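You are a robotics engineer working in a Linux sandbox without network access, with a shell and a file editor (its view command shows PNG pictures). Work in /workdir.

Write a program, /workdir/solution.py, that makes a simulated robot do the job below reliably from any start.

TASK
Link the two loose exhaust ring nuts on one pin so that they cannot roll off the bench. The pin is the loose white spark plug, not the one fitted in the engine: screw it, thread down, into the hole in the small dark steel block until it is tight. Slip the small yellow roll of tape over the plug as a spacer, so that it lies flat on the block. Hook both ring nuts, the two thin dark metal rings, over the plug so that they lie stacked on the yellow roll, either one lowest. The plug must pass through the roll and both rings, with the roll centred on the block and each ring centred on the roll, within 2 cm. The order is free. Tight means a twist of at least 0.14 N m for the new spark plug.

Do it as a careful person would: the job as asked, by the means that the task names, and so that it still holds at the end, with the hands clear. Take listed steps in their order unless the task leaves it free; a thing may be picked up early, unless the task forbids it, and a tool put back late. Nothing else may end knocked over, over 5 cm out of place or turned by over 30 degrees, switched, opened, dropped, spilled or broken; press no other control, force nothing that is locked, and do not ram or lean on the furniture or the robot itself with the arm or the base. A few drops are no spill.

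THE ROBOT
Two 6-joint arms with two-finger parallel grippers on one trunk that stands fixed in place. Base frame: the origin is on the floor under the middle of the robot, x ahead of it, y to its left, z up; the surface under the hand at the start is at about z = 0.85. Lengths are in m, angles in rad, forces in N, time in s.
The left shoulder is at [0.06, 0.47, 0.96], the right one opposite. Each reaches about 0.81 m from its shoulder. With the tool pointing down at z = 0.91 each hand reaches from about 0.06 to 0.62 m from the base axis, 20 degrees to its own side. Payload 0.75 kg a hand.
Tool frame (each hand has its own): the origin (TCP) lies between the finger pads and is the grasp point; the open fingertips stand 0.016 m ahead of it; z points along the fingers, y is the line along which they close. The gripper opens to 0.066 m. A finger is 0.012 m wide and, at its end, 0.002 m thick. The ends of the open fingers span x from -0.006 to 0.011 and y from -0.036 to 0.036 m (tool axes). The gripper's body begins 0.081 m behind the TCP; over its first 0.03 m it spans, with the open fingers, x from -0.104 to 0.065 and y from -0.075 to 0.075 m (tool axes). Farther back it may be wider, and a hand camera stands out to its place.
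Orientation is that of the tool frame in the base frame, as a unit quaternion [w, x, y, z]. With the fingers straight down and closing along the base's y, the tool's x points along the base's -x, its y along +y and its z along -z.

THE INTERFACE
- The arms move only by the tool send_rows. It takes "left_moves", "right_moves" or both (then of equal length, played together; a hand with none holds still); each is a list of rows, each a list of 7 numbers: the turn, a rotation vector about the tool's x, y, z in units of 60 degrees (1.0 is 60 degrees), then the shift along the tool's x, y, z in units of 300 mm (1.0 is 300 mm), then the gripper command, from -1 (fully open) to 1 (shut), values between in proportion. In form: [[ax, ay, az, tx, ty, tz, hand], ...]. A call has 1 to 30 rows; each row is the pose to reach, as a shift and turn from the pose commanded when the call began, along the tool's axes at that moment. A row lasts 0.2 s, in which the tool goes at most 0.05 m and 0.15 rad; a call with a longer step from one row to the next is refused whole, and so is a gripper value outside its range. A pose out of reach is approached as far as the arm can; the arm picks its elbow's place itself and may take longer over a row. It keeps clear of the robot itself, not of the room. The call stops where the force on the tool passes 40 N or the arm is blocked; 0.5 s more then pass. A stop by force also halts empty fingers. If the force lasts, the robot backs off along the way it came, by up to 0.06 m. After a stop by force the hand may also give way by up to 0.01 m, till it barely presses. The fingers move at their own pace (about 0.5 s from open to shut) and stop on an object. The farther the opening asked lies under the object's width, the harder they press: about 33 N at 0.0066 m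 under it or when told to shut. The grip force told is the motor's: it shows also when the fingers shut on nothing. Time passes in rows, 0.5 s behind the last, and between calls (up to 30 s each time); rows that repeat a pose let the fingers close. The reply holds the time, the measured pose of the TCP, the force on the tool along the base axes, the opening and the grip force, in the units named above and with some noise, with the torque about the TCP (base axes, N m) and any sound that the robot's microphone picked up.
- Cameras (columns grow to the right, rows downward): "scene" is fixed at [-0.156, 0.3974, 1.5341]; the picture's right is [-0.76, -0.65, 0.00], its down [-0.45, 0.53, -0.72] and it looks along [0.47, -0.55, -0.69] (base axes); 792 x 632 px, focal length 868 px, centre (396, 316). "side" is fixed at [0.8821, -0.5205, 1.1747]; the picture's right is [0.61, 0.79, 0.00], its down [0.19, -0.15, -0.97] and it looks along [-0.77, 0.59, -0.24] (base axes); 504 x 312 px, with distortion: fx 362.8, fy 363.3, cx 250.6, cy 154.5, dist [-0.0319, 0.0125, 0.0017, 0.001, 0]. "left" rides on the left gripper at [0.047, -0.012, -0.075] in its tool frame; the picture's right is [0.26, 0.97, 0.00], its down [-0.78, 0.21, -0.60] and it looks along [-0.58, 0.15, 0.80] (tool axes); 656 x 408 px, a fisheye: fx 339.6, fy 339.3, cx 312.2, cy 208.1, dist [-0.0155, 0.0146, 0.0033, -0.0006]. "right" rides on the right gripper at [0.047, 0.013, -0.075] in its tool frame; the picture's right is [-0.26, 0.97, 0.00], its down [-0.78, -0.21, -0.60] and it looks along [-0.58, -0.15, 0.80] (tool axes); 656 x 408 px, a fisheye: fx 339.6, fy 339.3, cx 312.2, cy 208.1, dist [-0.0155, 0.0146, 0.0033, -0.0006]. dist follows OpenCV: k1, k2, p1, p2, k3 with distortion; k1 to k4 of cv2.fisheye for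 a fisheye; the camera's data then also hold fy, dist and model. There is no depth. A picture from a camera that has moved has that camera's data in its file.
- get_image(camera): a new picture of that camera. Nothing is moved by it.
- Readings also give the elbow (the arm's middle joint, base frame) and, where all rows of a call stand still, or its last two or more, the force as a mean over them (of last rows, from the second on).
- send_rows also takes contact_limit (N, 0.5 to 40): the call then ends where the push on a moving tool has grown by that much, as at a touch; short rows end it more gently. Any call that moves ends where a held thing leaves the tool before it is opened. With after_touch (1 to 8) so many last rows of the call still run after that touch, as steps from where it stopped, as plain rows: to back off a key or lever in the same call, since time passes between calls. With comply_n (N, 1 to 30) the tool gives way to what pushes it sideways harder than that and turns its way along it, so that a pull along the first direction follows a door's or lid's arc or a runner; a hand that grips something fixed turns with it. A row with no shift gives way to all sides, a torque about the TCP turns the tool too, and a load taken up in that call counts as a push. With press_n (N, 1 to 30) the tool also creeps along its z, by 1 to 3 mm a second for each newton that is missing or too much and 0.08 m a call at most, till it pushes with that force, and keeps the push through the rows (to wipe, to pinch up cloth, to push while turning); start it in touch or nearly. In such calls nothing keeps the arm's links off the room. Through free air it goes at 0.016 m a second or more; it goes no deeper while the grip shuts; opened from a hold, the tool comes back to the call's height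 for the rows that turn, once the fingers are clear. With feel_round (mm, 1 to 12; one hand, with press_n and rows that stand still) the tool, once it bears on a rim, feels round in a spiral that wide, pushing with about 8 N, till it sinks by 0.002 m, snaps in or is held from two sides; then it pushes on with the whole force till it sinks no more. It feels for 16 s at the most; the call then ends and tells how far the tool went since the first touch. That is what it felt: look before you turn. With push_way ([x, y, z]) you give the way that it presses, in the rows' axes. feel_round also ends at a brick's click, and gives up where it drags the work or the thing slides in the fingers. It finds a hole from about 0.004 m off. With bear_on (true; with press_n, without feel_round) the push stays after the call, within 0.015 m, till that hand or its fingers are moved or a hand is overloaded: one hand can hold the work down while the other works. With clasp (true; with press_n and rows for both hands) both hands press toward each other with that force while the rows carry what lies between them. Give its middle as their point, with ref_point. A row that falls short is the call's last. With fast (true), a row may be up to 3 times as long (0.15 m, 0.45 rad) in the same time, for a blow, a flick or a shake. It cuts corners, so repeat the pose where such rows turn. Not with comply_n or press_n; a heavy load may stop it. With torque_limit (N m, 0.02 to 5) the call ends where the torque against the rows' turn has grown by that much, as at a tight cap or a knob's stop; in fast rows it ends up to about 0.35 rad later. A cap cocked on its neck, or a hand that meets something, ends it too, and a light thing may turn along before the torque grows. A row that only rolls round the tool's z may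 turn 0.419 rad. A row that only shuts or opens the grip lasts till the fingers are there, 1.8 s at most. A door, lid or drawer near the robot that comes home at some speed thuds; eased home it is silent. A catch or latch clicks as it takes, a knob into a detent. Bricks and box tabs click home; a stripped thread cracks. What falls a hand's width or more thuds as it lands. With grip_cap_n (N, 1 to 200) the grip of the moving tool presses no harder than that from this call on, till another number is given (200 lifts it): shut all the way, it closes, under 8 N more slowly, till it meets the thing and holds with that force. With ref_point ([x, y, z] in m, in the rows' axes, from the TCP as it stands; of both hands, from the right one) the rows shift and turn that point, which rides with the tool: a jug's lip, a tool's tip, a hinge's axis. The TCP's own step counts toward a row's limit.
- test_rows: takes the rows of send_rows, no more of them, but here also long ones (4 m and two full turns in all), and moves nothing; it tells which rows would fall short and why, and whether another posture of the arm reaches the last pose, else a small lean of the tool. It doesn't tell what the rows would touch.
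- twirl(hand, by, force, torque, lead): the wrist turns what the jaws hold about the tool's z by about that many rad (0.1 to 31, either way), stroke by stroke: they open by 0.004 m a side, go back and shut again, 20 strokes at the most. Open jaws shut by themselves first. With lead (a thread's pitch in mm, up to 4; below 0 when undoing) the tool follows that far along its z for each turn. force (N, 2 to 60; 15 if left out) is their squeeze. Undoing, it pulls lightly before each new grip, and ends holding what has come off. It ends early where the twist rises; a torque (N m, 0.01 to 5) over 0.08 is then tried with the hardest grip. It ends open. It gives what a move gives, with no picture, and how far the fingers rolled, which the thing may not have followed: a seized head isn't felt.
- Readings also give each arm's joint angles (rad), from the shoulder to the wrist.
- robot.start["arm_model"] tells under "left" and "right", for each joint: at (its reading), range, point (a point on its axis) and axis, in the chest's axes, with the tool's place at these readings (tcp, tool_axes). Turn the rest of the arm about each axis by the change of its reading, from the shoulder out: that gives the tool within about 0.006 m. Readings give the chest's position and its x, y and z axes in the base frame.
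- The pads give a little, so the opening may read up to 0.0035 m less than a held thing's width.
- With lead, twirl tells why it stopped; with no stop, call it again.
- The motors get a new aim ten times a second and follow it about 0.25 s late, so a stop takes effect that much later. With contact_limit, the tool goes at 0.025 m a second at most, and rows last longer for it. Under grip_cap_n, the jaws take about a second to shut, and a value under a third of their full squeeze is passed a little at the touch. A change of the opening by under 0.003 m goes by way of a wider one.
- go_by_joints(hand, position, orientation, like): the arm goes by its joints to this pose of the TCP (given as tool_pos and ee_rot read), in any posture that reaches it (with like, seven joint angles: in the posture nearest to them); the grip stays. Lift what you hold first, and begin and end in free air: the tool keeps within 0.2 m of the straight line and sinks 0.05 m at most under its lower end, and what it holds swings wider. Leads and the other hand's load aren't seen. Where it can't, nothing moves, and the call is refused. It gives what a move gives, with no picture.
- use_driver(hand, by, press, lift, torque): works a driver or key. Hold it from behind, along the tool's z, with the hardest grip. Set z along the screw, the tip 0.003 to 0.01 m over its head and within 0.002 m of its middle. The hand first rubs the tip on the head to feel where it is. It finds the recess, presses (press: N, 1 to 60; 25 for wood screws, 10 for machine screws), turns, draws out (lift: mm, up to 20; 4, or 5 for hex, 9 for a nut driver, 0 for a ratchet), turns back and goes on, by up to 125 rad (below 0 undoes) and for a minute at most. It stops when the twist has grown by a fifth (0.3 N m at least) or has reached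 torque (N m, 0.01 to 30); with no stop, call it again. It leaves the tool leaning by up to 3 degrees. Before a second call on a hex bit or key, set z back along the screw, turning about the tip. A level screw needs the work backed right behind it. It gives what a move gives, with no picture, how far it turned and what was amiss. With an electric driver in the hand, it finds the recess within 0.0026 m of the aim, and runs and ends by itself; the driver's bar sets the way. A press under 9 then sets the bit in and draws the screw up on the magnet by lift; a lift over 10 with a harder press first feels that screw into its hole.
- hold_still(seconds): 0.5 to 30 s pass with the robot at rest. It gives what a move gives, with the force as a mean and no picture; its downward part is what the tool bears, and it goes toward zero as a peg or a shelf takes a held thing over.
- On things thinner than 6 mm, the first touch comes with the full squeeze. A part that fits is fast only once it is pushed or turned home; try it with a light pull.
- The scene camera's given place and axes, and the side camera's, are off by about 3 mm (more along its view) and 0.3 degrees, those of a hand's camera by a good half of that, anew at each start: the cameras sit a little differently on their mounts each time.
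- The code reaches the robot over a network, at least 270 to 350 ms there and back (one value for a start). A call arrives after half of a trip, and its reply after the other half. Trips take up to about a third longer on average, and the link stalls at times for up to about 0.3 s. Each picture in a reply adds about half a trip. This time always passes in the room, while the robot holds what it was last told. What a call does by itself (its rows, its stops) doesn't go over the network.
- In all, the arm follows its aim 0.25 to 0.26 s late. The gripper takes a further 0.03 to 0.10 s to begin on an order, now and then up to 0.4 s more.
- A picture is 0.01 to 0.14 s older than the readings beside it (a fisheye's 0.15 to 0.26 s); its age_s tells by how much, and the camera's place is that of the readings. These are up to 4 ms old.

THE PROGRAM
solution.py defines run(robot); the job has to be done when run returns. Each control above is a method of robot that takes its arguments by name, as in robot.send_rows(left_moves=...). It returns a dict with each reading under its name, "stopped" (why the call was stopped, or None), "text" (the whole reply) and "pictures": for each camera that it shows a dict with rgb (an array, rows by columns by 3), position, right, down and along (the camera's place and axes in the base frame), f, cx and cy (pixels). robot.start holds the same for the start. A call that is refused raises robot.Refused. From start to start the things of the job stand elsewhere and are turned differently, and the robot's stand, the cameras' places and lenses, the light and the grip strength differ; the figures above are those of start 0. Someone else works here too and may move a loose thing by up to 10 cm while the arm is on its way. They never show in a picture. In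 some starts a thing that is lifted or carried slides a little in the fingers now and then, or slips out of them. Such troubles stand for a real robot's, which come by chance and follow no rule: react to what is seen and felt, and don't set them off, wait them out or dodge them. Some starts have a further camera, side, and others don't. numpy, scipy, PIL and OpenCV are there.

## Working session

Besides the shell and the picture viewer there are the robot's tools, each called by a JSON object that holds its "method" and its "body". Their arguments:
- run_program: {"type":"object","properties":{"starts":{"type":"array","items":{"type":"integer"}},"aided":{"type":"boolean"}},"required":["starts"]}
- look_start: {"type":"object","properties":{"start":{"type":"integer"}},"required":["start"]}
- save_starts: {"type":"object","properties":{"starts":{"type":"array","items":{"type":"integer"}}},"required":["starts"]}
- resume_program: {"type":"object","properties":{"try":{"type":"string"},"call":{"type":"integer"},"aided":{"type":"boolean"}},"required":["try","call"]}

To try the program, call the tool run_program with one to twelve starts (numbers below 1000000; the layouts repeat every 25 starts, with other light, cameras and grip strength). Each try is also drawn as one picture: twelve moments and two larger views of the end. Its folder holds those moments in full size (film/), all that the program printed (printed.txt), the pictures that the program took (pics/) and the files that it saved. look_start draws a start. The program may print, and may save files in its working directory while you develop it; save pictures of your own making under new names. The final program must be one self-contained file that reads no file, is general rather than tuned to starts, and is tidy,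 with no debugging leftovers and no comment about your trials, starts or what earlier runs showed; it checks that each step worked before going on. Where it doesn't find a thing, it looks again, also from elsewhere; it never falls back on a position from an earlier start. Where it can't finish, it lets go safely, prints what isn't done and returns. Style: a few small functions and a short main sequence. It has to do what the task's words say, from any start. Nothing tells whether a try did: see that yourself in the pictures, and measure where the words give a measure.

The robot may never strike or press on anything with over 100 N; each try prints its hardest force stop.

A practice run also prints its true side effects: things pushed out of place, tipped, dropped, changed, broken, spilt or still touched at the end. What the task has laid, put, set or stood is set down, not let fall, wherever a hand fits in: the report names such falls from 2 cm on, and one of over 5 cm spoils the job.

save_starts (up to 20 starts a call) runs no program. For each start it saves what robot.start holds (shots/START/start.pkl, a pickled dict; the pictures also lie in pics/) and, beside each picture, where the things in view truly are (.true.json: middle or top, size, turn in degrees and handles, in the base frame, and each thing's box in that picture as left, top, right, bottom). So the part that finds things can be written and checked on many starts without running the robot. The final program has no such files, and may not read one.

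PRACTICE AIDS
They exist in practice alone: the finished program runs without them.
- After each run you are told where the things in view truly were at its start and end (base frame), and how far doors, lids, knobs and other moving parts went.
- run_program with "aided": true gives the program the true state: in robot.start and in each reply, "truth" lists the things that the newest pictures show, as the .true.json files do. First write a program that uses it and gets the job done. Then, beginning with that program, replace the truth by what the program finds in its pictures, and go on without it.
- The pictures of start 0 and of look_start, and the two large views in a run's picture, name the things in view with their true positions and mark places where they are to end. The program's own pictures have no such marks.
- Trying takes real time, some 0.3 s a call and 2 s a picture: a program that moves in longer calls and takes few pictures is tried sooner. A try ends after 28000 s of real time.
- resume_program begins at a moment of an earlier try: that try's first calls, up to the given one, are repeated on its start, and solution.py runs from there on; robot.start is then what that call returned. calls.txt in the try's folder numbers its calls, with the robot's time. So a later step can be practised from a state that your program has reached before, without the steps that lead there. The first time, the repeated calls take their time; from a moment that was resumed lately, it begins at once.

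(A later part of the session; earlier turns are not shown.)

```bash
cd /workdir; cat > /tmp/a.py <<'E'
import pickle, json, glob, numpy as np
d=pickle.load(open('shots/0/start.pkl','rb'))
for k,v in d.items():
    if k=='pictures':
        for c,p in v.items(): print(c,{a:(b if a!='rgb' else b.shape) for a,b in p.items()})
    else: print(k,repr(v))
for s in range(40):
    d=pickle.load(open(f'shots/{s}/start.pkl','rb'))
    T={}
    for f in glob.glob(f'shots/{s}/pics/*.true.json'):
        for t in json.load(open(f))['things']:
            T[(t['name'],tuple(t['centre']))]=t
    print(s,list(d['pictures']), d['pictures']['scene']['position'], d['left_tool_pos'],d['right_tool_pos'])
    for (n,c),t in sorted(T.items()):
        if n in('spark plug stand','insulating tape','exhaust ring nut','new spark plug'): print('    ',n,c,t['size'],t['yaw'],t['tilt'],t['foot_top_z'])
E
python3 /tmp/a.py
```

```text
stopped None
text 't: 0.0\nleft_tool_pos: [0.2807, 0.0732, 1.0986]\nleft_ee_rot: [-0.003, 0.001, 1.0, 0.005]\nleft_wrist_force: [1.1, 0.9, -0.3]\nleft_wrist_torque: [0.01, 0.0, 0.0]\nleft_finger_gap: 0.066\nleft_grasp_force: 0.1\nleft_joint angles: [1.063, 0.386, 0.0, 0.906, 0.002, 1.862, 1.061]\nleft_elbow: [0.1419, 0.323, 1.216]\nright_tool_pos: [0.2641, -0.1201, 1.1187]\nright_ee_rot: [-0.002, 0.0, 1.0, -0.005]\nright_wrist_force: [0.3, -0.3, 0.0]\nright_wrist_torque: [0.03, 0.02, 0.01]\nright_finger_gap: 0.066\nright_grasp_force: 0.1\nright_joint angles: [1.044, 0.197, 0.0, 1.119, -0.002, 1.838, 1.042]\nright_elbow: [0.1191, -0.3692, 1.243]\nchest position: [0.0001, -0.0001, 0.9601]\nchest axes: [[1.0, -0.0002, 0.0], [0.0002, 1.0, 0.0], [0.0, 0.0, 1.0]]'
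t 0.0
left_tool_pos [0.2807, 0.0732, 1.0986]
left_ee_rot [-0.003, 0.001, 1.0, 0.005]
left_wrist_force [1.1, 0.9, -0.3]
left_wrist_torque [0.01, 0.0, 0.0]
left_finger_gap 0.066
left_grasp_force 0.1
left_joint angles [1.063, 0.386, 0.0, 0.906, 0.002, 1.862, 1.061]
left_elbow [0.1419, 0.323, 1.216]
right_tool_pos [0.2641, -0.1201, 1.1187]
right_ee_rot [-0.002, 0.0, 1.0, -0.005]
right_wrist_force [0.3, -0.3, 0.0]
right_wrist_torque [0.03, 0.02, 0.01]
right_finger_gap 0.066
right_grasp_force 0.1
right_joint angles [1.044, 0.197, 0.0, 1.119, -0.002, 1.838, 1.042]
right_elbow [0.1191, -0.3692, 1.243]
chest position [0.0001, -0.0001, 0.9601]
chest axes [[1.0, -0.0002, 0.0], [0.0002, 1.0, 0.0], [0.0, 0.0, 1.0]]
scene {'position': array([-0.156 ,  0.3974,  1.5341]), 'right': array([-0.7618, -0.6478,  0.    ]), 'down': array([-0.4478,  0.5266, -0.7226]), 'along': array([ 0.4681, -0.5505, -0.6913]), 'f': 868.2, 'cx': 396.0, 'cy': 316.0, 'age_s': 0.02, 'rgb': (632, 792, 3)}
right {'position': array([ 0.2168, -0.1066,  1.1954]), 'right': array([ 0.2549,  0.9669, -0.0108]), 'down': array([ 0.7774, -0.1983,  0.597 ]), 'along': array([ 0.575 , -0.1605, -0.8022]), 'f': 339.6, 'cx': 312.2, 'cy': 208.1, 'fy': 339.3, 'dist': array([-0.0155,  0.0146,  0.0033, -0.0006]), 'model': 'fisheye', 'age_s': 0.227, 'rgb': (408, 656, 3)}
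left {'position': array([0.2353, 0.0611, 1.1737]), 'right': array([-0.255 ,  0.9669,  0.011 ]), 'down': array([0.7795, 0.1988, 0.594 ]), 'along': array([ 0.5722,  0.1601, -0.8044]), 'f': 339.6, 'cx': 312.2, 'cy': 208.1, 'fy': 339.3, 'dist': array([-0.0155,  0.0146,  0.0033, -0.0006]), 'model': 'fisheye', 'age_s': 0.234, 'rgb': (408, 656, 3)}
side {'position': array([ 0.8821, -0.5205,  1.1747]), 'right': array([0.6081, 0.7939, 0.    ]), 'down': array([ 0.1942, -0.1488, -0.9696]), 'along': array([-0.7698,  0.5896, -0.2447]), 'f': 362.8, 'cx': 250.6, 'cy': 154.5, 'fy': 363.3, 'dist': array([-0.0319,  0.0125,  0.0017,  0.001 ,  0.    ]), 'model': 'radial', 'age_s': 0.038, 'rgb': (312, 504, 3)}
arm_model {'left': {'at': [1.06256, 0.38519, 0.0, 0.90635, 0.00157, 1.86192, 1.06064], 'range': [[-3.05433, 3.05433], [-1.81514, 1.22173], [0.0, 0.0], [0.03491, 3.10669], [-3.05433, 3.05433], [-1.8326, 2.19911], [-3.05433, 3.05433]], 'point': [[0.06, 0.47, -0.0481], [0.06, 0.47, 0.0], [0.06, 0.47, 0.0], [0.1417, 0.3233, 0.2556], [0.2353, 0.1554, 0.3108], [0.282, 0.0714, 0.3383], [0.2813, 0.0724, 0.2336]], 'axis': [[0.0, 0.0, -1.0], [0.8736, 0.4866, 0.0], [0.0, 0.0, 0.0], [0.8736, 0.4866, 0.0], [-0.4678, 0.8398, -0.2757], [0.8738, 0.4863, -0.0015], [0.0071, -0.0096, 0.9999]], 'slides': [False, False, False, False, False, False, False], 'tcp': [0.2807, 0.0733, 0.1386], 'tool_axes': [[-1.0, 0.0016, 0.0063], [0.0016, 1.0, 0.0096], [-0.0063, 0.0096, -0.9999]]}, 'right': {'at': [1.04423, 0.19687, 0.0, 1.11841, -0.00244, 1.83713, 1.04249], 'range': [[-3.05433, 3.05433], [-1.81514, 1.22173], [0.0, 0.0], [0.03491, 3.10669], [-3.05433, 3.05433], [-1.8326, 2.19911], [-3.05433, 3.05433]], 'point': [[0.06, -0.47, -0.048], [0.06, -0.47, 0.0], [0.06, -0.47, 0.0], [0.1188, -0.3688, 0.2826], [0.2161, -0.2015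, 0.3331], [0.2647, -0.1178, 0.3583], [0.2644, -0.1189, 0.2536]], 'axis': [[0.0, 0.0, 1.0], [-0.8646, 0.5025, 0.0], [0.0, 0.0, 0.0], [-0.8646, 0.5025, 0.0], [0.4862, 0.8365, 0.2526], [-0.8642, 0.5031, -0.0024], [-0.0035, -0.0106, -0.9999]], 'slides': [False, False, False, False, False, False, False], 'tcp': [0.2641, -0.1199, 0.1586], 'tool_axes': [[-1.0, -0.0003, 0.0027], [-0.0003, 0.9999, -0.0106], [-0.0027, -0.0106, -0.9999]]}}
0 ['scene', 'right', 'left', 'side'] [-0.156   0.3974  1.5341] [0.2807, 0.0732, 1.0986] [0.2641, -0.1201, 1.1187]
     exhaust ring nut (0.316, 0.14, 0.855) [0.043, 0.043, 0.008] 142.0 0 [0.85, 0.859]
     exhaust ring nut (0.328, 0.097, 0.855) [0.043, 0.043, 0.008] 167.0 0 [0.85, 0.859]
     insulating tape (0.445, -0.203, 0.86) [0.062, 0.062, 0.019] -161.0 0 [0.85, 0.869]
     new spark plug (0.34, -0.15, 0.887) [0.023, 0.02, 0.074] -90.0 0 [0.85, 0.924]
     spark plug stand (0.428, -0.013, 0.861) [0.08, 0.06, 0.022] 177.0 0 [0.85, 0.872]
1 ['scene', 'right', 'left', 'side'] [-0.2811  0.5155  1.9139] [0.3336, 0.2531, 1.0996] [0.2815, -0.0681, 1.0743]
     exhaust ring nut (0.316, 0.24, 0.855) [0.043, 0.043, 0.008] 142.0 0 [0.85, 0.859]
     exhaust ring nut (0.328, 0.197, 0.855) [0.043, 0.043, 0.008] 167.0 0 [0.85, 0.859]
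     insulating tape (0.453, -0.11, 0.86) [0.062, 0.062, 0.019] 93.0 0 [0.85, 0.869]
     new spark plug (0.34, -0.05, 0.887) [0.023, 0.02, 0.074] -90.0 0 [0.85, 0.924]
     spark plug stand (0.302, 0.045, 0.861) [0.08, 0.06, 0.022] 17.0 0 [0.85, 0.872]
2 ['scene', 'right', 'left', 'side'] [-0.0584 -0.3817  1.6917] [0.2732, 0.0975, 1.0742] [0.3012, -0.1873, 1.0956]
     exhaust ring nut (0.34, 0.064, 0.855) [0.043, 0.043, 0.008] 106.0 0 [0.85, 0.859]
     exhaust ring nut (0.366, 0.14, 0.855) [0.043, 0.043, 0.008] 142.0 0 [0.85, 0.859]
     insulating tape (0.511, -0.258, 0.86) [0.062, 0.062, 0.019] -135.0 0 [0.85, 0.869]
     new spark plug (0.39, -0.15, 0.887) [0.023, 0.02, 0.074] -90.0 0 [0.85, 0.924]
     spark plug stand (0.346, -0.046, 0.861) [0.08, 0.06, 0.022] 75.0 0 [0.85, 0.872]
3 ['scene', 'right', 'left', 'side'] [-0.3123 -0.377   1.593 ] [0.3002, 0.4699, 1.155] [0.2939, -0.2981, 1.1586]
     exhaust ring nut (0.279, -0.037, 0.854) [0.043, 0.043, 0.008] -70.0 1 [0.85, 0.859]
     exhaust ring nut (0.316, 0.04, 0.855) [0.043, 0.043, 0.008] 142.0 0 [0.85, 0.859]
     insulating tape (0.527, -0.27, 0.86) [0.062, 0.062, 0.019] 101.0 0 [0.85, 0.869]
     new spark plug (0.34, -0.25, 0.887) [0.023, 0.02, 0.074] -90.0 0 [0.85, 0.924]
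     spark plug stand (0.335, -0.14, 0.861) [0.08, 0.06, 0.022] 48.0 0 [0.85, 0.872]
4 ['scene', 'right', 'left', 'side'] [ 0.2351 -0.8058  1.4368] [0.2888, 0.0282, 1.0736] [0.3722, -0.317, 1.1143]
     exhaust ring nut (0.286, -0.033, 0.855) [0.043, 0.043, 0.008] -167.0 0 [0.85, 0.859]
     exhaust ring nut (0.316, 0.04, 0.855) [0.043, 0.043, 0.008] 142.0 0 [0.85, 0.859]
     insulating tape (0.534, -0.261, 0.86) [0.062, 0.062, 0.019] -91.0 0 [0.85, 0.869]
     new spark plug (0.34, -0.25, 0.887) [0.023, 0.02, 0.074] -90.0 0 [0.85, 0.924]
     spark plug stand (0.343, -0.132, 0.861) [0.08, 0.06, 0.022] 26.0 0 [0.85, 0.872]
5 ['scene', 'right', 'left', 'side'] [0.1437 0.6403 1.459 ] [0.2806, 0.0721, 1.0737] [0.3076, -0.1756, 1.1029]
     exhaust ring nut (0.28, 0.069, 0.854) [0.043, 0.043, 0.008] -23.0 0 [0.85, 0.859]
     exhaust ring nut (0.316, 0.14, 0.855) [0.043, 0.043, 0.008] 142.0 0 [0.85, 0.859]
     insulating tape (0.434, -0.145, 0.86) [0.062, 0.062, 0.019] -42.0 0 [0.85, 0.869]
     new spark plug (0.34, -0.15, 0.887) [0.023, 0.02, 0.074] -90.0 0 [0.85, 0.924]
     spark plug stand (0.292, -0.032, 0.861) [0.08, 0.06, 0.022] -164.0 0 [0.85, 0.872]
6 ['scene', 'right', 'left', 'side'] [ 0.2966 -0.6942  1.4381] [0.2777, 0.0847, 1.0737] [0.2687, -0.1087, 1.0749]
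     exhaust ring nut (0.331, 0.123, 0.855) [0.043, 0.043, 0.008] 104.0 0 [0.85, 0.859]
     exhaust ring nut (0.333, 0.059, 0.854) [0.043, 0.043, 0.008] 168.0 0 [0.85, 0.859]
     insulating tape (0.603, -0.099, 0.86) [0.062, 0.062, 0.019] -164.0 0 [0.85, 0.869]
     new spark plug (0.39, -0.15, 0.887) [0.023, 0.02, 0.074] -90.0 0 [0.85, 0.924]
     spark plug stand (0.365, -0.052, 0.861) [0.08, 0.06, 0.022] 141.0 0 [0.85, 0.872]
7 ['scene', 'right', 'left', 'side'] [ 0.047  -0.7764  1.4541] [0.288, 0.0354, 1.0733] [0.3072, -0.2843, 1.1404]
     exhaust ring nut (0.29, -0.024, 0.855) [0.043, 0.043, 0.008] -48.0 0 [0.85, 0.859]
     exhaust ring nut (0.375, -0.051, 0.855) [0.043, 0.043, 0.008] -78.0 0 [0.85, 0.859]
     insulating tape (0.58, -0.272, 0.86) [0.062, 0.062, 0.019] 167.0 0 [0.85, 0.869]
     new spark plug (0.34, -0.25, 0.887) [0.023, 0.02, 0.074] -90.0 0 [0.85, 0.924]
     spark plug stand (0.354, -0.159, 0.861) [0.08, 0.06, 0.022] 121.0 0 [0.85, 0.872]
8 ['scene', 'right', 'left', 'side'] [0.2215 0.8735 1.7242] [0.2791, 0.0797, 1.0741] [0.3144, -0.1633, 1.075]
     exhaust ring nut (0.349, 0.063, 0.855) [0.043, 0.043, 0.008] -106.0 0 [0.85, 0.859]
     exhaust ring nut (0.366, 0.14, 0.855) [0.043, 0.043, 0.008] 142.0 0 [0.85, 0.859]
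     insulating tape (0.519, -0.093, 0.86) [0.062, 0.062, 0.019] 72.0 0 [0.85, 0.869]
     new spark plug (0.39, -0.15, 0.887) [0.023, 0.02, 0.074] -90.0 0 [0.85, 0.924]
     spark plug stand (0.408, -0.035, 0.861) [0.08, 0.06, 0.022] -78.0 0 [0.85, 0.872]
9 ['scene', 'right', 'left', 'side'] [-0.1602  0.541   1.4178] [0.2603, 0.1287, 1.097] [0.2759, -0.0887, 1.0744]
     exhaust ring nut (0.286, 0.105, 0.854) [0.043, 0.043, 0.008] -19.0 0 [0.85, 0.859]
     exhaust ring nut (0.317, 0.19, 0.855) [0.043, 0.043, 0.008] 142.0 0 [0.85, 0.859]
     insulating tape (0.485, -0.025, 0.859) [0.062, 0.062, 0.019] 52.0 0 [0.85, 0.869]
     new spark plug (0.34, -0.1, 0.887) [0.023, 0.02, 0.074] -90.0 0 [0.85, 0.924]
     spark plug stand (0.346, -0.005, 0.861) [0.08, 0.06, 0.022] 79.0 0 [0.85, 0.872]
10 ['scene', 'right', 'left', 'side'] [0.0071 1.0215 2.0837] [0.2702, 0.106, 1.0743] [0.316, -0.161, 1.0752]
     exhaust ring nut (0.316, 0.14, 0.855) [0.043, 0.043, 0.008] 142.0 0 [0.85, 0.859]
     exhaust ring nut (0.328, 0.097, 0.855) [0.043, 0.043, 0.008] 167.0 0 [0.85, 0.859]
     insulating tape (0.464, -0.001, 0.859) [0.062, 0.062, 0.019] -92.0 0 [0.85, 0.869]
     new spark plug (0.34, -0.15, 0.887) [0.023, 0.02, 0.074] -90.0 0 [0.85, 0.924]
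     spark plug stand (0.362, -0.031, 0.861) [0.08, 0.06, 0.022] 106.0 0 [0.85, 0.872]
11 ['scene', 'right', 'left', 'side'] [-0.1297  0.4449  1.5305] [0.2747, 0.0939, 1.0745] [0.2734, -0.0955, 1.0743]
     exhaust ring nut (0.316, 0.14, 0.855) [0.043, 0.043, 0.008] 142.0 0 [0.85, 0.859]
     exhaust ring nut (0.328, 0.097, 0.855) [0.043, 0.043, 0.008] 167.0 0 [0.85, 0.859]
     insulating tape (0.488, -0.1, 0.86) [0.062, 0.062, 0.019] -31.0 0 [0.85, 0.869]
     new spark plug (0.34, -0.15, 0.887) [0.023, 0.02, 0.074] -90.0 0 [0.85, 0.924]
     spark plug stand (0.296, -0.029, 0.861) [0.08, 0.06, 0.022] 68.0 0 [0.85, 0.872]
12 ['scene', 'right', 'left', 'side'] [-0.2293 -0.4631  1.5413] [0.2833, 0.065, 1.0734] [0.3966, -0.3016, 1.0752]
     exhaust ring nut (0.305, 0.061, 0.855) [0.043, 0.043, 0.008] 0.0 0 [0.85, 0.859]
     exhaust ring nut (0.316, 0.14, 0.855) [0.043, 0.043, 0.008] 142.0 0 [0.85, 0.859]
     insulating tape (0.458, -0.275, 0.86) [0.062, 0.062, 0.019] -5.0 0 [0.85, 0.869]
     new spark plug (0.34, -0.15, 0.887) [0.023, 0.02, 0.074] -90.0 0 [0.85, 0.924]
     spark plug stand (0.333, -0.052, 0.861) [0.08, 0.06, 0.022] -10.0 0 [0.85, 0.872]
13 ['scene', 'right', 'left', 'side'] [-0.3667 -0.6861  1.8521] [0.3967, 0.4696, 1.1341] [0.3362, -0.3488, 1.139]
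     exhaust ring nut (0.316, 0.04, 0.855) [0.043, 0.043, 0.008] 142.0 0 [0.85, 0.859]
     exhaust ring nut (0.328, -0.003, 0.855) [0.043, 0.043, 0.008] 167.0 0 [0.85, 0.859]
     insulating tape (0.503, -0.304, 0.86) [0.062, 0.062, 0.019] 21.0 0 [0.85, 0.869]
     new spark plug (0.34, -0.25, 0.887) [0.023, 0.02, 0.074] -90.0 0 [0.85, 0.924]
     spark plug stand (0.329, -0.114, 0.861) [0.08, 0.06, 0.022] -31.0 0 [0.85, 0.872]
14 ['scene', 'right', 'left', 'side'] [-0.204   0.4906  1.4644] [0.2783, 0.2195, 1.1316] [0.2823, -0.0669, 1.0737]
     exhaust ring nut (0.316, 0.24, 0.855) [0.043, 0.043, 0.008] 142.0 0 [0.85, 0.859]
     exhaust ring nut (0.328, 0.197, 0.855) [0.043, 0.043, 0.008] 167.0 0 [0.85, 0.859]
     insulating tape (0.345, -0.13, 0.86) [0.062, 0.062, 0.019] 148.0 0 [0.85, 0.869]
     new spark plug (0.34, -0.05, 0.887) [0.023, 0.02, 0.074] -90.0 0 [0.85, 0.924]
     spark plug stand (0.355, 0.068, 0.861) [0.08, 0.06, 0.022] -55.0 0 [0.85, 0.872]
15 ['scene', 'right', 'left', 'side'] [-0.0903 -0.4962  1.5665] [0.2859, 0.0494, 1.0736] [0.3779, -0.3194, 1.0761]
     exhaust ring nut (0.316, 0.04, 0.855) [0.043, 0.043, 0.008] 142.0 0 [0.85, 0.859]
     exhaust ring nut (0.328, -0.003, 0.855) [0.043, 0.043, 0.008] 167.0 0 [0.85, 0.859]
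     insulating tape (0.455, -0.162, 0.859) [0.062, 0.062, 0.019] 2.0 0 [0.85, 0.869]
     new spark plug (0.34, -0.25, 0.887) [0.023, 0.02, 0.074] -90.0 0 [0.85, 0.924]
     spark plug stand (0.334, -0.137, 0.861) [0.08, 0.06, 0.022] 110.0 0 [0.85, 0.872]
16 ['scene', 'right', 'left', 'side'] [0.1641 0.8656 1.7053] [0.2822, 0.0666, 1.0738] [0.29, -0.2032, 1.1407]
     exhaust ring nut (0.289, 0.05, 0.854) [0.043, 0.043, 0.008] 11.0 0 [0.85, 0.859]
     exhaust ring nut (0.295, 0.127, 0.855) [0.043, 0.043, 0.008] -99.0 0 [0.85, 0.859]
     insulating tape (0.426, -0.214, 0.86) [0.062, 0.062, 0.019] -66.0 0 [0.85, 0.869]
     new spark plug (0.34, -0.15, 0.887) [0.023, 0.02, 0.074] -90.0 0 [0.85, 0.924]
     spark plug stand (0.421, -0.026, 0.861) [0.08, 0.06, 0.022] -129.0 0 [0.85, 0.872]
17 ['scene', 'right', 'left', 'side'] [-0.0673 -0.465   1.6376] [0.2793, 0.0785, 1.0742] [0.3037, -0.1814, 1.0757]
     exhaust ring nut (0.283, 0.059, 0.854) [0.043, 0.043, 0.008] 72.0 0 [0.85, 0.859]
     exhaust ring nut (0.298, 0.137, 0.855) [0.043, 0.043, 0.008] 102.0 0 [0.85, 0.859]
     insulating tape (0.452, -0.212, 0.86) [0.062, 0.062, 0.019] 44.0 0 [0.85, 0.869]
     new spark plug (0.34, -0.15, 0.887) [0.023, 0.02, 0.074] -90.0 0 [0.85, 0.924]
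     spark plug stand (0.322, -0.047, 0.861) [0.08, 0.06, 0.022] 22.0 0 [0.85, 0.872]
18 ['scene', 'right', 'left', 'side'] [-0.0821 -0.4577  1.6651] [0.2813, 0.0712, 1.0737] [0.3087, -0.1741, 1.0744]
     exhaust ring nut (0.288, 0.064, 0.855) [0.043, 0.043, 0.008] 4.0 0 [0.85, 0.859]
     exhaust ring nut (0.299, 0.131, 0.855) [0.043, 0.043, 0.008] -69.0 0 [0.85, 0.859]
     insulating tape (0.475, -0.262, 0.86) [0.062, 0.062, 0.019] 16.0 0 [0.85, 0.869]
     new spark plug (0.34, -0.15, 0.887) [0.023, 0.02, 0.074] -90.0 0 [0.85, 0.924]
     spark plug stand (0.372, -0.023, 0.861) [0.08, 0.06, 0.022] 169.0 0 [0.85, 0.872]
19 ['scene', 'right', 'left', 'side'] [0.1693 0.5452 1.5906] [0.2817, 0.0714, 1.0735] [0.2609, -0.1273, 1.0749]
     exhaust ring nut (0.366, 0.14, 0.855) [0.043, 0.043, 0.008] 142.0 0 [0.85, 0.859]
     exhaust ring nut (0.378, 0.097, 0.855) [0.043, 0.043, 0.008] 167.0 0 [0.85, 0.859]
     insulating tape (0.62, -0.18, 0.86) [0.062, 0.062, 0.019] -21.0 0 [0.85, 0.869]
     new spark plug (0.39, -0.15, 0.887) [0.023, 0.02, 0.074] -90.0 0 [0.85, 0.924]
     spark plug stand (0.442, -0.034, 0.861) [0.08, 0.06, 0.022] -11.0 0 [0.85, 0.872]
20 ['scene', 'right', 'left', 'side'] [ 0.2368 -0.7179  1.4516] [0.2719, 0.1027, 1.0741] [0.275, -0.0919, 1.0744]
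     exhaust ring nut (0.366, 0.19, 0.855) [0.043, 0.043, 0.008] 142.0 0 [0.85, 0.859]
     exhaust ring nut (0.378, 0.147, 0.855) [0.043, 0.043, 0.008] 167.0 0 [0.85, 0.859]
     insulating tape (0.506, -0.221, 0.86) [0.062, 0.062, 0.019] -53.0 0 [0.85, 0.869]
     new spark plug (0.39, -0.1, 0.887) [0.023, 0.02, 0.074] -90.0 0 [0.85, 0.924]
     spark plug stand (0.454, -0.002, 0.861) [0.08, 0.06, 0.022] -120.0 0 [0.85, 0.872]
21 ['scene', 'right', 'left', 'side'] [0.0825 0.4392 1.6625] [0.2601, 0.1294, 1.1022] [0.2644, -0.1191, 1.0752]
     exhaust ring nut (0.402, 0.121, 0.855) [0.043, 0.043, 0.008] -9.0 0 [0.85, 0.859]
     exhaust ring nut (0.416, 0.19, 0.855) [0.043, 0.043, 0.008] 142.0 0 [0.85, 0.859]
     insulating tape (0.659, -0.111, 0.86) [0.062, 0.062, 0.019] -110.0 0 [0.85, 0.869]
     new spark plug (0.44, -0.1, 0.887) [0.023, 0.02, 0.074] -90.0 0 [0.85, 0.924]
     spark plug stand (0.423, 0.024, 0.861) [0.08, 0.06, 0.022] -110.0 0 [0.85, 0.872]
22 ['scene', 'right', 'left', 'side'] [-0.0735  1.2346  1.8686] [0.2709, 0.1043, 1.0746] [0.2607, -0.1274, 1.0755]
     exhaust ring nut (0.282, 0.053, 0.854) [0.043, 0.043, 0.008] -66.0 0 [0.85, 0.859]
     exhaust ring nut (0.292, 0.138, 0.855) [0.043, 0.043, 0.008] -153.0 0 [0.85, 0.859]
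     insulating tape (0.478, -0.073, 0.859) [0.062, 0.062, 0.019] 132.0 0 [0.85, 0.869]
     new spark plug (0.34, -0.15, 0.887) [0.023, 0.02, 0.074] -90.0 0 [0.85, 0.924]
     spark plug stand (0.364, -0.051, 0.861) [0.08, 0.06, 0.022] -57.0 0 [0.85, 0.872]
23 ['scene', 'right', 'left', 'side'] [0.1552 0.565  1.4795] [0.2769, 0.0887, 1.0738] [0.265, -0.1188, 1.0749]
     exhaust ring nut (0.416, 0.14, 0.855) [0.043, 0.043, 0.008] 142.0 0 [0.85, 0.859]
     exhaust ring nut (0.428, 0.097, 0.855) [0.043, 0.043, 0.008] 167.0 0 [0.85, 0.859]
     insulating tape (0.512, -0.275, 0.86) [0.062, 0.062, 0.019] -30.0 0 [0.85, 0.869]
     new spark plug (0.44, -0.15, 0.887) [0.023, 0.02, 0.074] -90.0 0 [0.85, 0.924]
     spark plug stand (0.431, -0.064, 0.861) [0.08, 0.06, 0.022] 77.0 0 [0.85, 0.872]
24 ['scene', 'right', 'left', 'side'] [0.1756 0.5276 1.5813] [0.2822, 0.0694, 1.1041] [0.3173, -0.1575, 1.0752]
     exhaust ring nut (0.395, 0.069, 0.855) [0.043, 0.043, 0.008] -160.0 0 [0.85, 0.859]
     exhaust ring nut (0.416, 0.14, 0.855) [0.043, 0.043, 0.008] 142.0 0 [0.85, 0.859]
     insulating tape (0.614, -0.242, 0.86) [0.062, 0.062, 0.019] 167.0 0 [0.85, 0.869]
     new spark plug (0.44, -0.15, 0.887) [0.023, 0.02, 0.074] -90.0 0 [0.85, 0.924]
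     spark plug stand (0.436, -0.062, 0.861) [0.08, 0.06, 0.022] -143.0 0 [0.85, 0.872]
25 ['scene', 'right', 'left', 'side'] [-0.307  -0.7434  2.2726] [0.2804, 0.0741, 1.0743] [0.3077, -0.1758, 1.1089]
     exhaust ring nut (0.316, 0.14, 0.855) [0.043, 0.043, 0.008] 142.0 0 [0.85, 0.859]
     exhaust ring nut (0.328, 0.097, 0.855) [0.043, 0.043, 0.008] 167.0 0 [0.85, 0.859]
     insulating tape (0.445, -0.203, 0.86) [0.062, 0.062, 0.019] -161.0 0 [0.85, 0.869]
     new spark plug (0.34, -0.15, 0.887) [0.023, 0.02, 0.074] -90.0 0 [0.85, 0.924]
     spark plug stand (0.428, -0.013, 0.861) [0.08, 0.06, 0.022] 177.0 0 [0.85, 0.872]
26 ['scene', 'right', 'left', 'side'] [ 0.7933 -0.4013  1.4081] [0.308, 0.1753, 1.1086] [0.2774, -0.0848, 1.0743]
     exhaust ring nut (0.316, 0.24, 0.855) [0.043, 0.043, 0.008] 142.0 0 [0.85, 0.859]
     exhaust ring nut (0.328, 0.197, 0.855) [0.043, 0.043, 0.008] 167.0 0 [0.85, 0.859]
     insulating tape (0.453, -0.11, 0.86) [0.062, 0.062, 0.019] 93.0 0 [0.85, 0.869]
     new spark plug (0.34, -0.05, 0.887) [0.023, 0.02, 0.074] -90.0 0 [0.85, 0.924]
     spark plug stand (0.302, 0.045, 0.861) [0.08, 0.06, 0.022] 17.0 0 [0.85, 0.872]
27 ['scene', 'right', 'left', 'side'] [-0.0558 -0.3782  1.6949] [0.2795, 0.0788, 1.0737] [0.3098, -0.1728, 1.1045]
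     exhaust ring nut (0.34, 0.064, 0.855) [0.043, 0.043, 0.008] 106.0 0 [0.85, 0.859]
     exhaust ring nut (0.366, 0.14, 0.855) [0.043, 0.043, 0.008] 142.0 0 [0.85, 0.859]
     insulating tape (0.511, -0.258, 0.86) [0.062, 0.062, 0.019] -134.0 0 [0.85, 0.869]
     new spark plug (0.39, -0.15, 0.887) [0.023, 0.02, 0.074] -90.0 0 [0.85, 0.924]
     spark plug stand (0.346, -0.046, 0.861) [0.08, 0.06, 0.022] 75.0 0 [0.85, 0.872]
28 ['scene', 'right', 'left', 'side'] [ 0.1529 -0.7383  1.5318] [0.2878, 0.033, 1.073] [0.3252, -0.2637, 1.1176]
     exhaust ring nut (0.279, -0.037, 0.854) [0.043, 0.043, 0.008] -70.0 1 [0.85, 0.859]
     exhaust ring nut (0.316, 0.04, 0.855) [0.043, 0.043, 0.008] 142.0 0 [0.85, 0.859]
     insulating tape (0.527, -0.27, 0.86) [0.062, 0.062, 0.019] 101.0 0 [0.85, 0.869]
     new spark plug (0.34, -0.25, 0.887) [0.023, 0.02, 0.074] -90.0 0 [0.85, 0.924]
     spark plug stand (0.335, -0.14, 0.861) [0.08, 0.06, 0.022] 48.0 0 [0.85, 0.872]
29 ['scene', 'right', 'left', 'side'] [-0.345  -0.6681  1.817 ] [0.2899, 0.0217, 1.0736] [0.3335, -0.2528, 1.0756]
     exhaust ring nut (0.286, -0.033, 0.855) [0.043, 0.043, 0.008] -167.0 0 [0.85, 0.859]
     exhaust ring nut (0.316, 0.04, 0.855) [0.043, 0.043, 0.008] 142.0 0 [0.85, 0.859]
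     insulating tape (0.534, -0.261, 0.86) [0.062, 0.062, 0.019] -91.0 0 [0.85, 0.869]
     new spark plug (0.34, -0.25, 0.887) [0.023, 0.02, 0.074] -90.0 0 [0.85, 0.924]
     spark plug stand (0.343, -0.132, 0.861) [0.08, 0.06, 0.022] 26.0 0 [0.85, 0.872]
30 ['scene', 'right', 'left', 'side'] [0.1064 0.9222 1.6638] [0.2751, 0.0906, 1.074] [0.2649, -0.1182, 1.0742]
     exhaust ring nut (0.28, 0.069, 0.854) [0.043, 0.043, 0.008] -23.0 0 [0.85, 0.859]
     exhaust ring nut (0.316, 0.14, 0.855) [0.043, 0.043, 0.008] 142.0 0 [0.85, 0.859]
     insulating tape (0.434, -0.145, 0.86) [0.062, 0.062, 0.019] -42.0 0 [0.85, 0.869]
     new spark plug (0.34, -0.15, 0.887) [0.023, 0.02, 0.074] -90.0 0 [0.85, 0.924]
     spark plug stand (0.292, -0.032, 0.861) [0.08, 0.06, 0.022] -164.0 0 [0.85, 0.872]
31 ['scene', 'right', 'left', 'side'] [0.14   0.6349 1.4393] [0.274, 0.0953, 1.0738] [0.3047, -0.1799, 1.0753]
     exhaust ring nut (0.331, 0.123, 0.855) [0.043, 0.043, 0.008] 104.0 0 [0.85, 0.859]
     exhaust ring nut (0.333, 0.059, 0.854) [0.043, 0.043, 0.008] 168.0 0 [0.85, 0.859]
     insulating tape (0.603, -0.099, 0.86) [0.062, 0.062, 0.019] -164.0 0 [0.85, 0.869]
     new spark plug (0.39, -0.15, 0.887) [0.023, 0.02, 0.074] -90.0 0 [0.85, 0.924]
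     spark plug stand (0.365, -0.052, 0.861) [0.08, 0.06, 0.022] 141.0 0 [0.85, 0.872]
32 ['scene', 'right', 'left', 'side'] [-0.2561 -0.4774  1.4924] [0.288, 0.0357, 1.0733] [0.2864, -0.3057, 1.1839]
     exhaust ring nut (0.29, -0.024, 0.855) [0.043, 0.043, 0.008] -48.0 0 [0.85, 0.859]
     exhaust ring nut (0.375, -0.051, 0.855) [0.043, 0.043, 0.008] -78.0 0 [0.85, 0.859]
     insulating tape (0.58, -0.272, 0.86) [0.062, 0.062, 0.019] 167.0 0 [0.85, 0.869]
     new spark plug (0.34, -0.25, 0.887) [0.023, 0.02, 0.074] -90.0 0 [0.85, 0.924]
     spark plug stand (0.354, -0.159, 0.861) [0.08, 0.06, 0.022] 121.0 0 [0.85, 0.872]
33 ['scene', 'right', 'left', 'side'] [0.1004 0.5471 1.5362] [0.2798, 0.0766, 1.1061] [0.2644, -0.1197, 1.0749]
     exhaust ring nut (0.349, 0.063, 0.855) [0.043, 0.043, 0.008] -106.0 0 [0.85, 0.859]
     exhaust ring nut (0.366, 0.14, 0.855) [0.043, 0.043, 0.008] 142.0 0 [0.85, 0.859]
     insulating tape (0.519, -0.093, 0.86) [0.062, 0.062, 0.019] 72.0 0 [0.85, 0.869]
     new spark plug (0.39, -0.15, 0.887) [0.023, 0.02, 0.074] -90.0 0 [0.85, 0.924]
     spark plug stand (0.408, -0.035, 0.861) [0.08, 0.06, 0.022] -78.0 0 [0.85, 0.872]
34 ['scene', 'right', 'left', 'side'] [-0.1308  0.4736  1.5194] [0.2957, 0.1954, 1.1398] [0.2683, -0.1108, 1.0749]
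     exhaust ring nut (0.286, 0.105, 0.854) [0.043, 0.043, 0.008] -19.0 0 [0.85, 0.859]
     exhaust ring nut (0.317, 0.19, 0.855) [0.043, 0.043, 0.008] 142.0 0 [0.85, 0.859]
     insulating tape (0.485, -0.025, 0.859) [0.062, 0.062, 0.019] 52.0 0 [0.85, 0.869]
     new spark plug (0.34, -0.1, 0.887) [0.023, 0.02, 0.074] -90.0 0 [0.85, 0.924]
     spark plug stand (0.346, -0.005, 0.861) [0.08, 0.06, 0.022] 79.0 0 [0.85, 0.872]
35 ['scene', 'right', 'left', 'side'] [0.0954 0.6022 1.4208] [0.263, 0.1237, 1.0746] [0.2688, -0.1099, 1.075]
     exhaust ring nut (0.316, 0.14, 0.855) [0.043, 0.043, 0.008] 142.0 0 [0.85, 0.859]
     exhaust ring nut (0.328, 0.097, 0.855) [0.043, 0.043, 0.008] 167.0 0 [0.85, 0.859]
     insulating tape (0.464, -0.001, 0.859) [0.062, 0.062, 0.019] -92.0 0 [0.85, 0.869]
     new spark plug (0.34, -0.15, 0.887) [0.023, 0.02, 0.074] -90.0 0 [0.85, 0.924]
     spark plug stand (0.362, -0.031, 0.861) [0.08, 0.06, 0.022] 106.0 0 [0.85, 0.872]
36 ['scene', 'right', 'left', 'side'] [ 0.1213 -0.635   1.4544] [0.2732, 0.0988, 1.0745] [0.3079, -0.1751, 1.0756]
     exhaust ring nut (0.316, 0.14, 0.855) [0.043, 0.043, 0.008] 142.0 0 [0.85, 0.859]
     exhaust ring nut (0.328, 0.097, 0.855) [0.043, 0.043, 0.008] 167.0 0 [0.85, 0.859]
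     insulating tape (0.488, -0.1, 0.86) [0.062, 0.062, 0.019] -31.0 0 [0.85, 0.869]
     new spark plug (0.34, -0.15, 0.887) [0.023, 0.02, 0.074] -90.0 0 [0.85, 0.924]
     spark plug stand (0.296, -0.029, 0.861) [0.08, 0.06, 0.022] 68.0 0 [0.85, 0.872]
37 ['scene', 'right', 'left', 'side'] [-0.153   0.4688  1.4754] [0.2791, 0.0799, 1.0736] [0.3116, -0.1684, 1.0749]
     exhaust ring nut (0.305, 0.061, 0.855) [0.043, 0.043, 0.008] 0.0 0 [0.85, 0.859]
     exhaust ring nut (0.316, 0.14, 0.855) [0.043, 0.043, 0.008] 142.0 0 [0.85, 0.859]
     insulating tape (0.458, -0.275, 0.86) [0.062, 0.062, 0.019] -5.0 0 [0.85, 0.869]
     new spark plug (0.34, -0.15, 0.887) [0.023, 0.02, 0.074] -90.0 0 [0.85, 0.924]
     spark plug stand (0.333, -0.052, 0.861) [0.08, 0.06, 0.022] -10.0 0 [0.85, 0.872]
38 ['scene', 'right', 'left', 'side'] [-0.2756 -0.6259  1.9077] [0.2889, 0.0227, 1.0738] [0.3101, -0.2815, 1.119]
     exhaust ring nut (0.316, 0.04, 0.855) [0.043, 0.043, 0.008] 142.0 0 [0.85, 0.859]
     exhaust ring nut (0.328, -0.003, 0.855) [0.043, 0.043, 0.008] 167.0 0 [0.85, 0.859]
     insulating tape (0.503, -0.304, 0.86) [0.062, 0.062, 0.019] 21.0 0 [0.85, 0.869]
     new spark plug (0.34, -0.25, 0.887) [0.023, 0.02, 0.074] -90.0 0 [0.85, 0.924]
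     spark plug stand (0.329, -0.114, 0.861) [0.08, 0.06, 0.022] -31.0 0 [0.85, 0.872]
39 ['scene', 'right', 'left', 'side'] [-0.2991  0.3726  1.4631] [0.3029, 0.1843, 1.1029] [0.2875, -0.0375, 1.0734]
     exhaust ring nut (0.316, 0.24, 0.855) [0.043, 0.043, 0.008] 142.0 0 [0.85, 0.859]
     exhaust ring nut (0.328, 0.197, 0.855) [0.043, 0.043, 0.008] 167.0 0 [0.85, 0.859]
     insulating tape (0.345, -0.13, 0.86) [0.062, 0.062, 0.019] 149.0 0 [0.85, 0.869]
     new spark plug (0.34, -0.05, 0.887) [0.023, 0.02, 0.074] -90.0 0 [0.85, 0.924]
     spark plug stand (0.355, 0.068, 0.861) [0.08, 0.06, 0.022] -54.0 0 [0.85, 0.872]
```

```bash
cd /workdir; mkdir -p dev; cat > dev/mont.py <<'E'
import cv2, numpy as np, sys
def mont(files, cols, w=None):
    ims=[cv2.imread(f) if isinstance(f,str) else f for f in files]
    if w is None: w=ims[0].shape[1]
    h=int(w*ims[0].shape[0]/ims[0].shape[1])
    ims=[cv2.resize(i,(w,h),interpolation=cv2.INTER_AREA if i.shape[1]>w else cv2.INTER_CUBIC) for i in ims]
    while len(ims)%cols: ims.append(np.zeros_like(ims[0]))
    return np.vstack([np.hstack(ims[i:i+cols]) for i in range(0,len(ims),cols)])
if __name__=='__main__':
    cv2.imwrite(sys.argv[1],mont(sys.argv[4:],int(sys.argv[2]),int(sys.argv[3])))
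E
python3 dev/mont.py dev/m1.png 3 660 $(for i in 0 1 2 3 4 5 6 7 8; do echo shots/$i/pics/000_scene.png; done)
python3 dev/mont.py dev/m2.png 3 656 $(for i in 0 1 2 3 4 5 ; do echo shots/$i/pics/000_right.png shots/$i/pics/000_left.png; done)
python3 - <<'E'
import pickle
for s in range(40):
    d=pickle.load(open(f'/workdir/shots/{s}/start.pkl','rb'))
    print(s,[(c,p['rgb'].shape[:2],p['f'],p.get('model')) for c,p in d['pictures'].items()], d['pictures']['side']['position'])
E
```

```text
0 [('scene', (632, 792), 868.2, None), ('right', (408, 656), 339.6, 'fisheye'), ('left', (408, 656), 339.6, 'fisheye'), ('side', (312, 504), 362.8, 'radial')] [ 0.8821 -0.5205  1.1747]
1 [('scene', (632, 792), 868.2, None), ('right', (408, 656), 339.6, 'fisheye'), ('left', (408, 656), 339.6, 'fisheye'), ('side', (312, 504), 360.2, 'radial')] [ 0.8672 -0.4302  1.2046]
2 [('scene', (632, 792), 821.6, None), ('right', (408, 656), 339.6, 'fisheye'), ('left', (408, 656), 339.6, 'fisheye'), ('side', (312, 504), 352.5, 'radial')] [ 0.8692 -0.612   1.3152]
3 [('scene', (632, 792), 829.1, None), ('right', (408, 656), 339.6, 'fisheye'), ('left', (408, 656), 339.6, 'fisheye'), ('side', (312, 504), 402.5, 'radial')] [-0.1153  0.9094  1.2438]
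4 [('scene', (632, 792), 868.2, None), ('right', (408, 656), 339.6, 'fisheye'), ('left', (408, 656), 339.6, 'fisheye'), ('side', (312, 504), 402.5, 'radial')] [-0.3557 -0.4784  1.3209]
5 [('scene', (632, 792), 868.2, None), ('right', (408, 656), 339.6, 'fisheye'), ('left', (408, 656), 339.6, 'fisheye'), ('side', (312, 504), 402.5, 'radial')] [ 0.7136 -0.6325  1.1482]
6 [('scene', (632, 792), 868.2, None), ('right', (408, 656), 339.6, 'fisheye'), ('left', (408, 656), 339.6, 'fisheye'), ('side', (312, 504), 402.5, 'radial')] [-0.1629  0.5641  1.2675]
7 [('scene', (632, 792), 805.2, None), ('right', (408, 656), 339.6, 'fisheye'), ('left', (408, 656), 339.6, 'fisheye'), ('side', (312, 504), 384.3, 'radial')] [ 0.7322 -0.8403  1.1525]
8 [('scene', (632, 792), 868.2, None), ('right', (408, 656), 339.6, 'fisheye'), ('left', (408, 656), 339.6, 'fisheye'), ('side', (312, 504), 365.0, 'radial')] [ 0.792  -0.5887  1.1786]
9 [('scene', (632, 792), 842.4, None), ('right', (408, 656), 339.6, 'fisheye'), ('left', (408, 656), 339.6, 'fisheye'), ('side', (312, 504), 368.4, 'radial')] [ 0.7796 -0.5078  1.2345]
10 [('scene', (632, 792), 868.2, None), ('right', (408, 656), 339.6, 'fisheye'), ('left', (408, 656), 339.6, 'fisheye'), ('side', (312, 504), 380.4, 'radial')] [ 0.8869 -0.3558  1.2627]
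11 [('scene', (632, 792), 868.2, None), ('right', (408, 656), 339.6, 'fisheye'), ('left', (408, 656), 339.6, 'fisheye'), ('side', (312, 504), 365.9, 'radial')] [ 0.7621 -0.5633  1.2796]
12 [('scene', (632, 792), 809.5, None), ('right', (408, 656), 339.6, 'fisheye'), ('left', (408, 656), 339.6, 'fisheye'), ('side', (312, 504), 385.8, 'radial')] [ 0.3881 -0.8252  1.3163]
13 [('scene', (632, 792), 868.2, None), ('right', (408, 656), 339.6, 'fisheye'), ('left', (408, 656), 339.6, 'fisheye'), ('side', (312, 504), 402.5, 'radial')] [-0.0322  0.923   1.2264]
14 [('scene', (632, 792), 849.9, None), ('right', (408, 656), 339.6, 'fisheye'), ('left', (408, 656), 339.6, 'fisheye'), ('side', (312, 504), 376.4, 'radial')] [ 0.8329 -0.3748  1.2632]
15 [('scene', (632, 792), 868.2, None), ('right', (408, 656), 339.6, 'fisheye'), ('left', (408, 656), 339.6, 'fisheye'), ('side', (312, 504), 400.6, 'radial')] [-0.0902  0.5131  1.2334]
16 [('scene', (632, 792), 868.2, None), ('right', (408, 656), 339.6, 'fisheye'), ('left', (408, 656), 339.6, 'fisheye'), ('side', (312, 504), 377.9, 'radial')] [ 0.5371 -0.735   1.311 ]
17 [('scene', (632, 792), 854.0, None), ('right', (408, 656), 339.6, 'fisheye'), ('left', (408, 656), 339.6, 'fisheye'), ('side', (312, 504), 402.5, 'radial')] [-0.2375  0.5214  1.3038]
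18 [('scene', (632, 792), 797.7, None), ('right', (408, 656), 339.6, 'fisheye'), ('left', (408, 656), 339.6, 'fisheye'), ('side', (312, 504), 359.6, 'radial')] [ 0.6421 -0.7514  1.3122]
19 [('scene', (632, 792), 824.1, None), ('right', (408, 656), 339.6, 'fisheye'), ('left', (408, 656), 339.6, 'fisheye'), ('side', (312, 504), 347.6, 'radial')] [ 0.9289 -0.5697  1.3372]
20 [('scene', (632, 792), 868.2, None), ('right', (408, 656), 339.6, 'fisheye'), ('left', (408, 656), 339.6, 'fisheye'), ('side', (312, 504), 354.8, 'radial')] [ 0.815  -0.6489  1.2372]
21 [('scene', (632, 792), 825.4, None), ('right', (408, 656), 339.6, 'fisheye'), ('left', (408, 656), 339.6, 'fisheye'), ('side', (312, 504), 396.5, 'radial')] [ 0.6488 -0.7335  1.2184]
22 [('scene', (632, 792), 868.2, None), ('right', (408, 656), 339.6, 'fisheye'), ('left', (408, 656), 339.6, 'fisheye'), ('side', (312, 504), 402.5, 'radial')] [ 0.577  -0.6454  1.3174]
23 [('scene', (632, 792), 785.3, None), ('right', (408, 656), 339.6, 'fisheye'), ('left', (408, 656), 339.6, 'fisheye'), ('side', (312, 504), 357.0, 'radial')] [ 0.7237 -0.7544  1.2618]
24 [('scene', (632, 792), 797.2, None), ('right', (408, 656), 339.6, 'fisheye'), ('left', (408, 656), 339.6, 'fisheye'), ('side', (312, 504), 402.5, 'radial')] [ 0.1115 -0.8071  1.2257]
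25 [('scene', (632, 792), 868.2, None), ('right', (408, 656), 339.6, 'fisheye'), ('left', (408, 656), 339.6, 'fisheye'), ('side', (312, 504), 364.9, 'radial')] [ 0.7227 -0.6753  1.1508]
26 [('scene', (632, 792), 794.9, None), ('right', (408, 656), 339.6, 'fisheye'), ('left', (408, 656), 339.6, 'fisheye'), ('side', (312, 504), 402.5, 'radial')] [-0.2303  0.6171  1.2521]
27 [('scene', (632, 792), 821.1, None), ('right', (408, 656), 339.6, 'fisheye'), ('left', (408, 656), 339.6, 'fisheye'), ('side', (312, 504), 393.0, 'radial')] [ 0.8039 -0.7066  1.2157]
28 [('scene', (632, 792), 856.7, None), ('right', (408, 656), 339.6, 'fisheye'), ('left', (408, 656), 339.6, 'fisheye'), ('side', (312, 504), 380.8, 'radial')] [ 0.74   -0.7426  1.3017]
29 [('scene', (632, 792), 868.2, None), ('right', (408, 656), 339.6, 'fisheye'), ('left', (408, 656), 339.6, 'fisheye'), ('side', (312, 504), 402.5, 'radial')] [ 0.5854 -0.8104  1.3082]
30 [('scene', (632, 792), 868.2, None), ('right', (408, 656), 339.6, 'fisheye'), ('left', (408, 656), 339.6, 'fisheye'), ('side', (312, 504), 388.0, 'radial')] [ 0.4476 -0.7501  1.1974]
31 [('scene', (632, 792), 868.2, None), ('right', (408, 656), 339.6, 'fisheye'), ('left', (408, 656), 339.6, 'fisheye'), ('side', (312, 504), 379.4, 'radial')] [ 0.8443 -0.6336  1.1893]
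32 [('scene', (632, 792), 868.2, None), ('right', (408, 656), 339.6, 'fisheye'), ('left', (408, 656), 339.6, 'fisheye'), ('side', (312, 504), 402.5, 'radial')] [ 0.1678 -0.9048  1.2507]
33 [('scene', (632, 792), 868.2, None), ('right', (408, 656), 339.6, 'fisheye'), ('left', (408, 656), 339.6, 'fisheye'), ('side', (312, 504), 365.0, 'radial')] [ 0.7948 -0.5666  1.2359]
34 [('scene', (632, 792), 842.5, None), ('right', (408, 656), 339.6, 'fisheye'), ('left', (408, 656), 339.6, 'fisheye'), ('side', (312, 504), 374.7, 'radial')] [ 0.7425 -0.5295  1.2607]
35 [('scene', (632, 792), 868.2, None), ('right', (408, 656), 339.6, 'fisheye'), ('left', (408, 656), 339.6, 'fisheye'), ('side', (312, 504), 402.5, 'radial')] [ 0.6879 -0.5874  1.2209]
36 [('scene', (632, 792), 868.2, None), ('right', (408, 656), 339.6, 'fisheye'), ('left', (408, 656), 339.6, 'fisheye'), ('side', (312, 504), 402.5, 'radial')] [ 0.769  -0.6013  1.1489]
37 [('scene', (632, 792), 856.3, None), ('right', (408, 656), 339.6, 'fisheye'), ('left', (408, 656), 339.6, 'fisheye'), ('side', (312, 504), 358.1, 'radial')] [ 0.643  -0.7595  1.2606]
38 [('scene', (632, 792), 868.2, None), ('right', (408, 656), 339.6, 'fisheye'), ('left', (408, 656), 339.6, 'fisheye'), ('side', (312, 504), 402.5, 'radial')] [ 0.4431 -0.8991  1.2257]
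39 [('scene', (632, 792), 868.2, None), ('right', (408, 656), 339.6, 'fisheye'), ('left', (408, 656), 339.6, 'fisheye'), ('side', (312, 504), 387.5, 'radial')] [ 0.8711 -0.2853  1.303 ]
```

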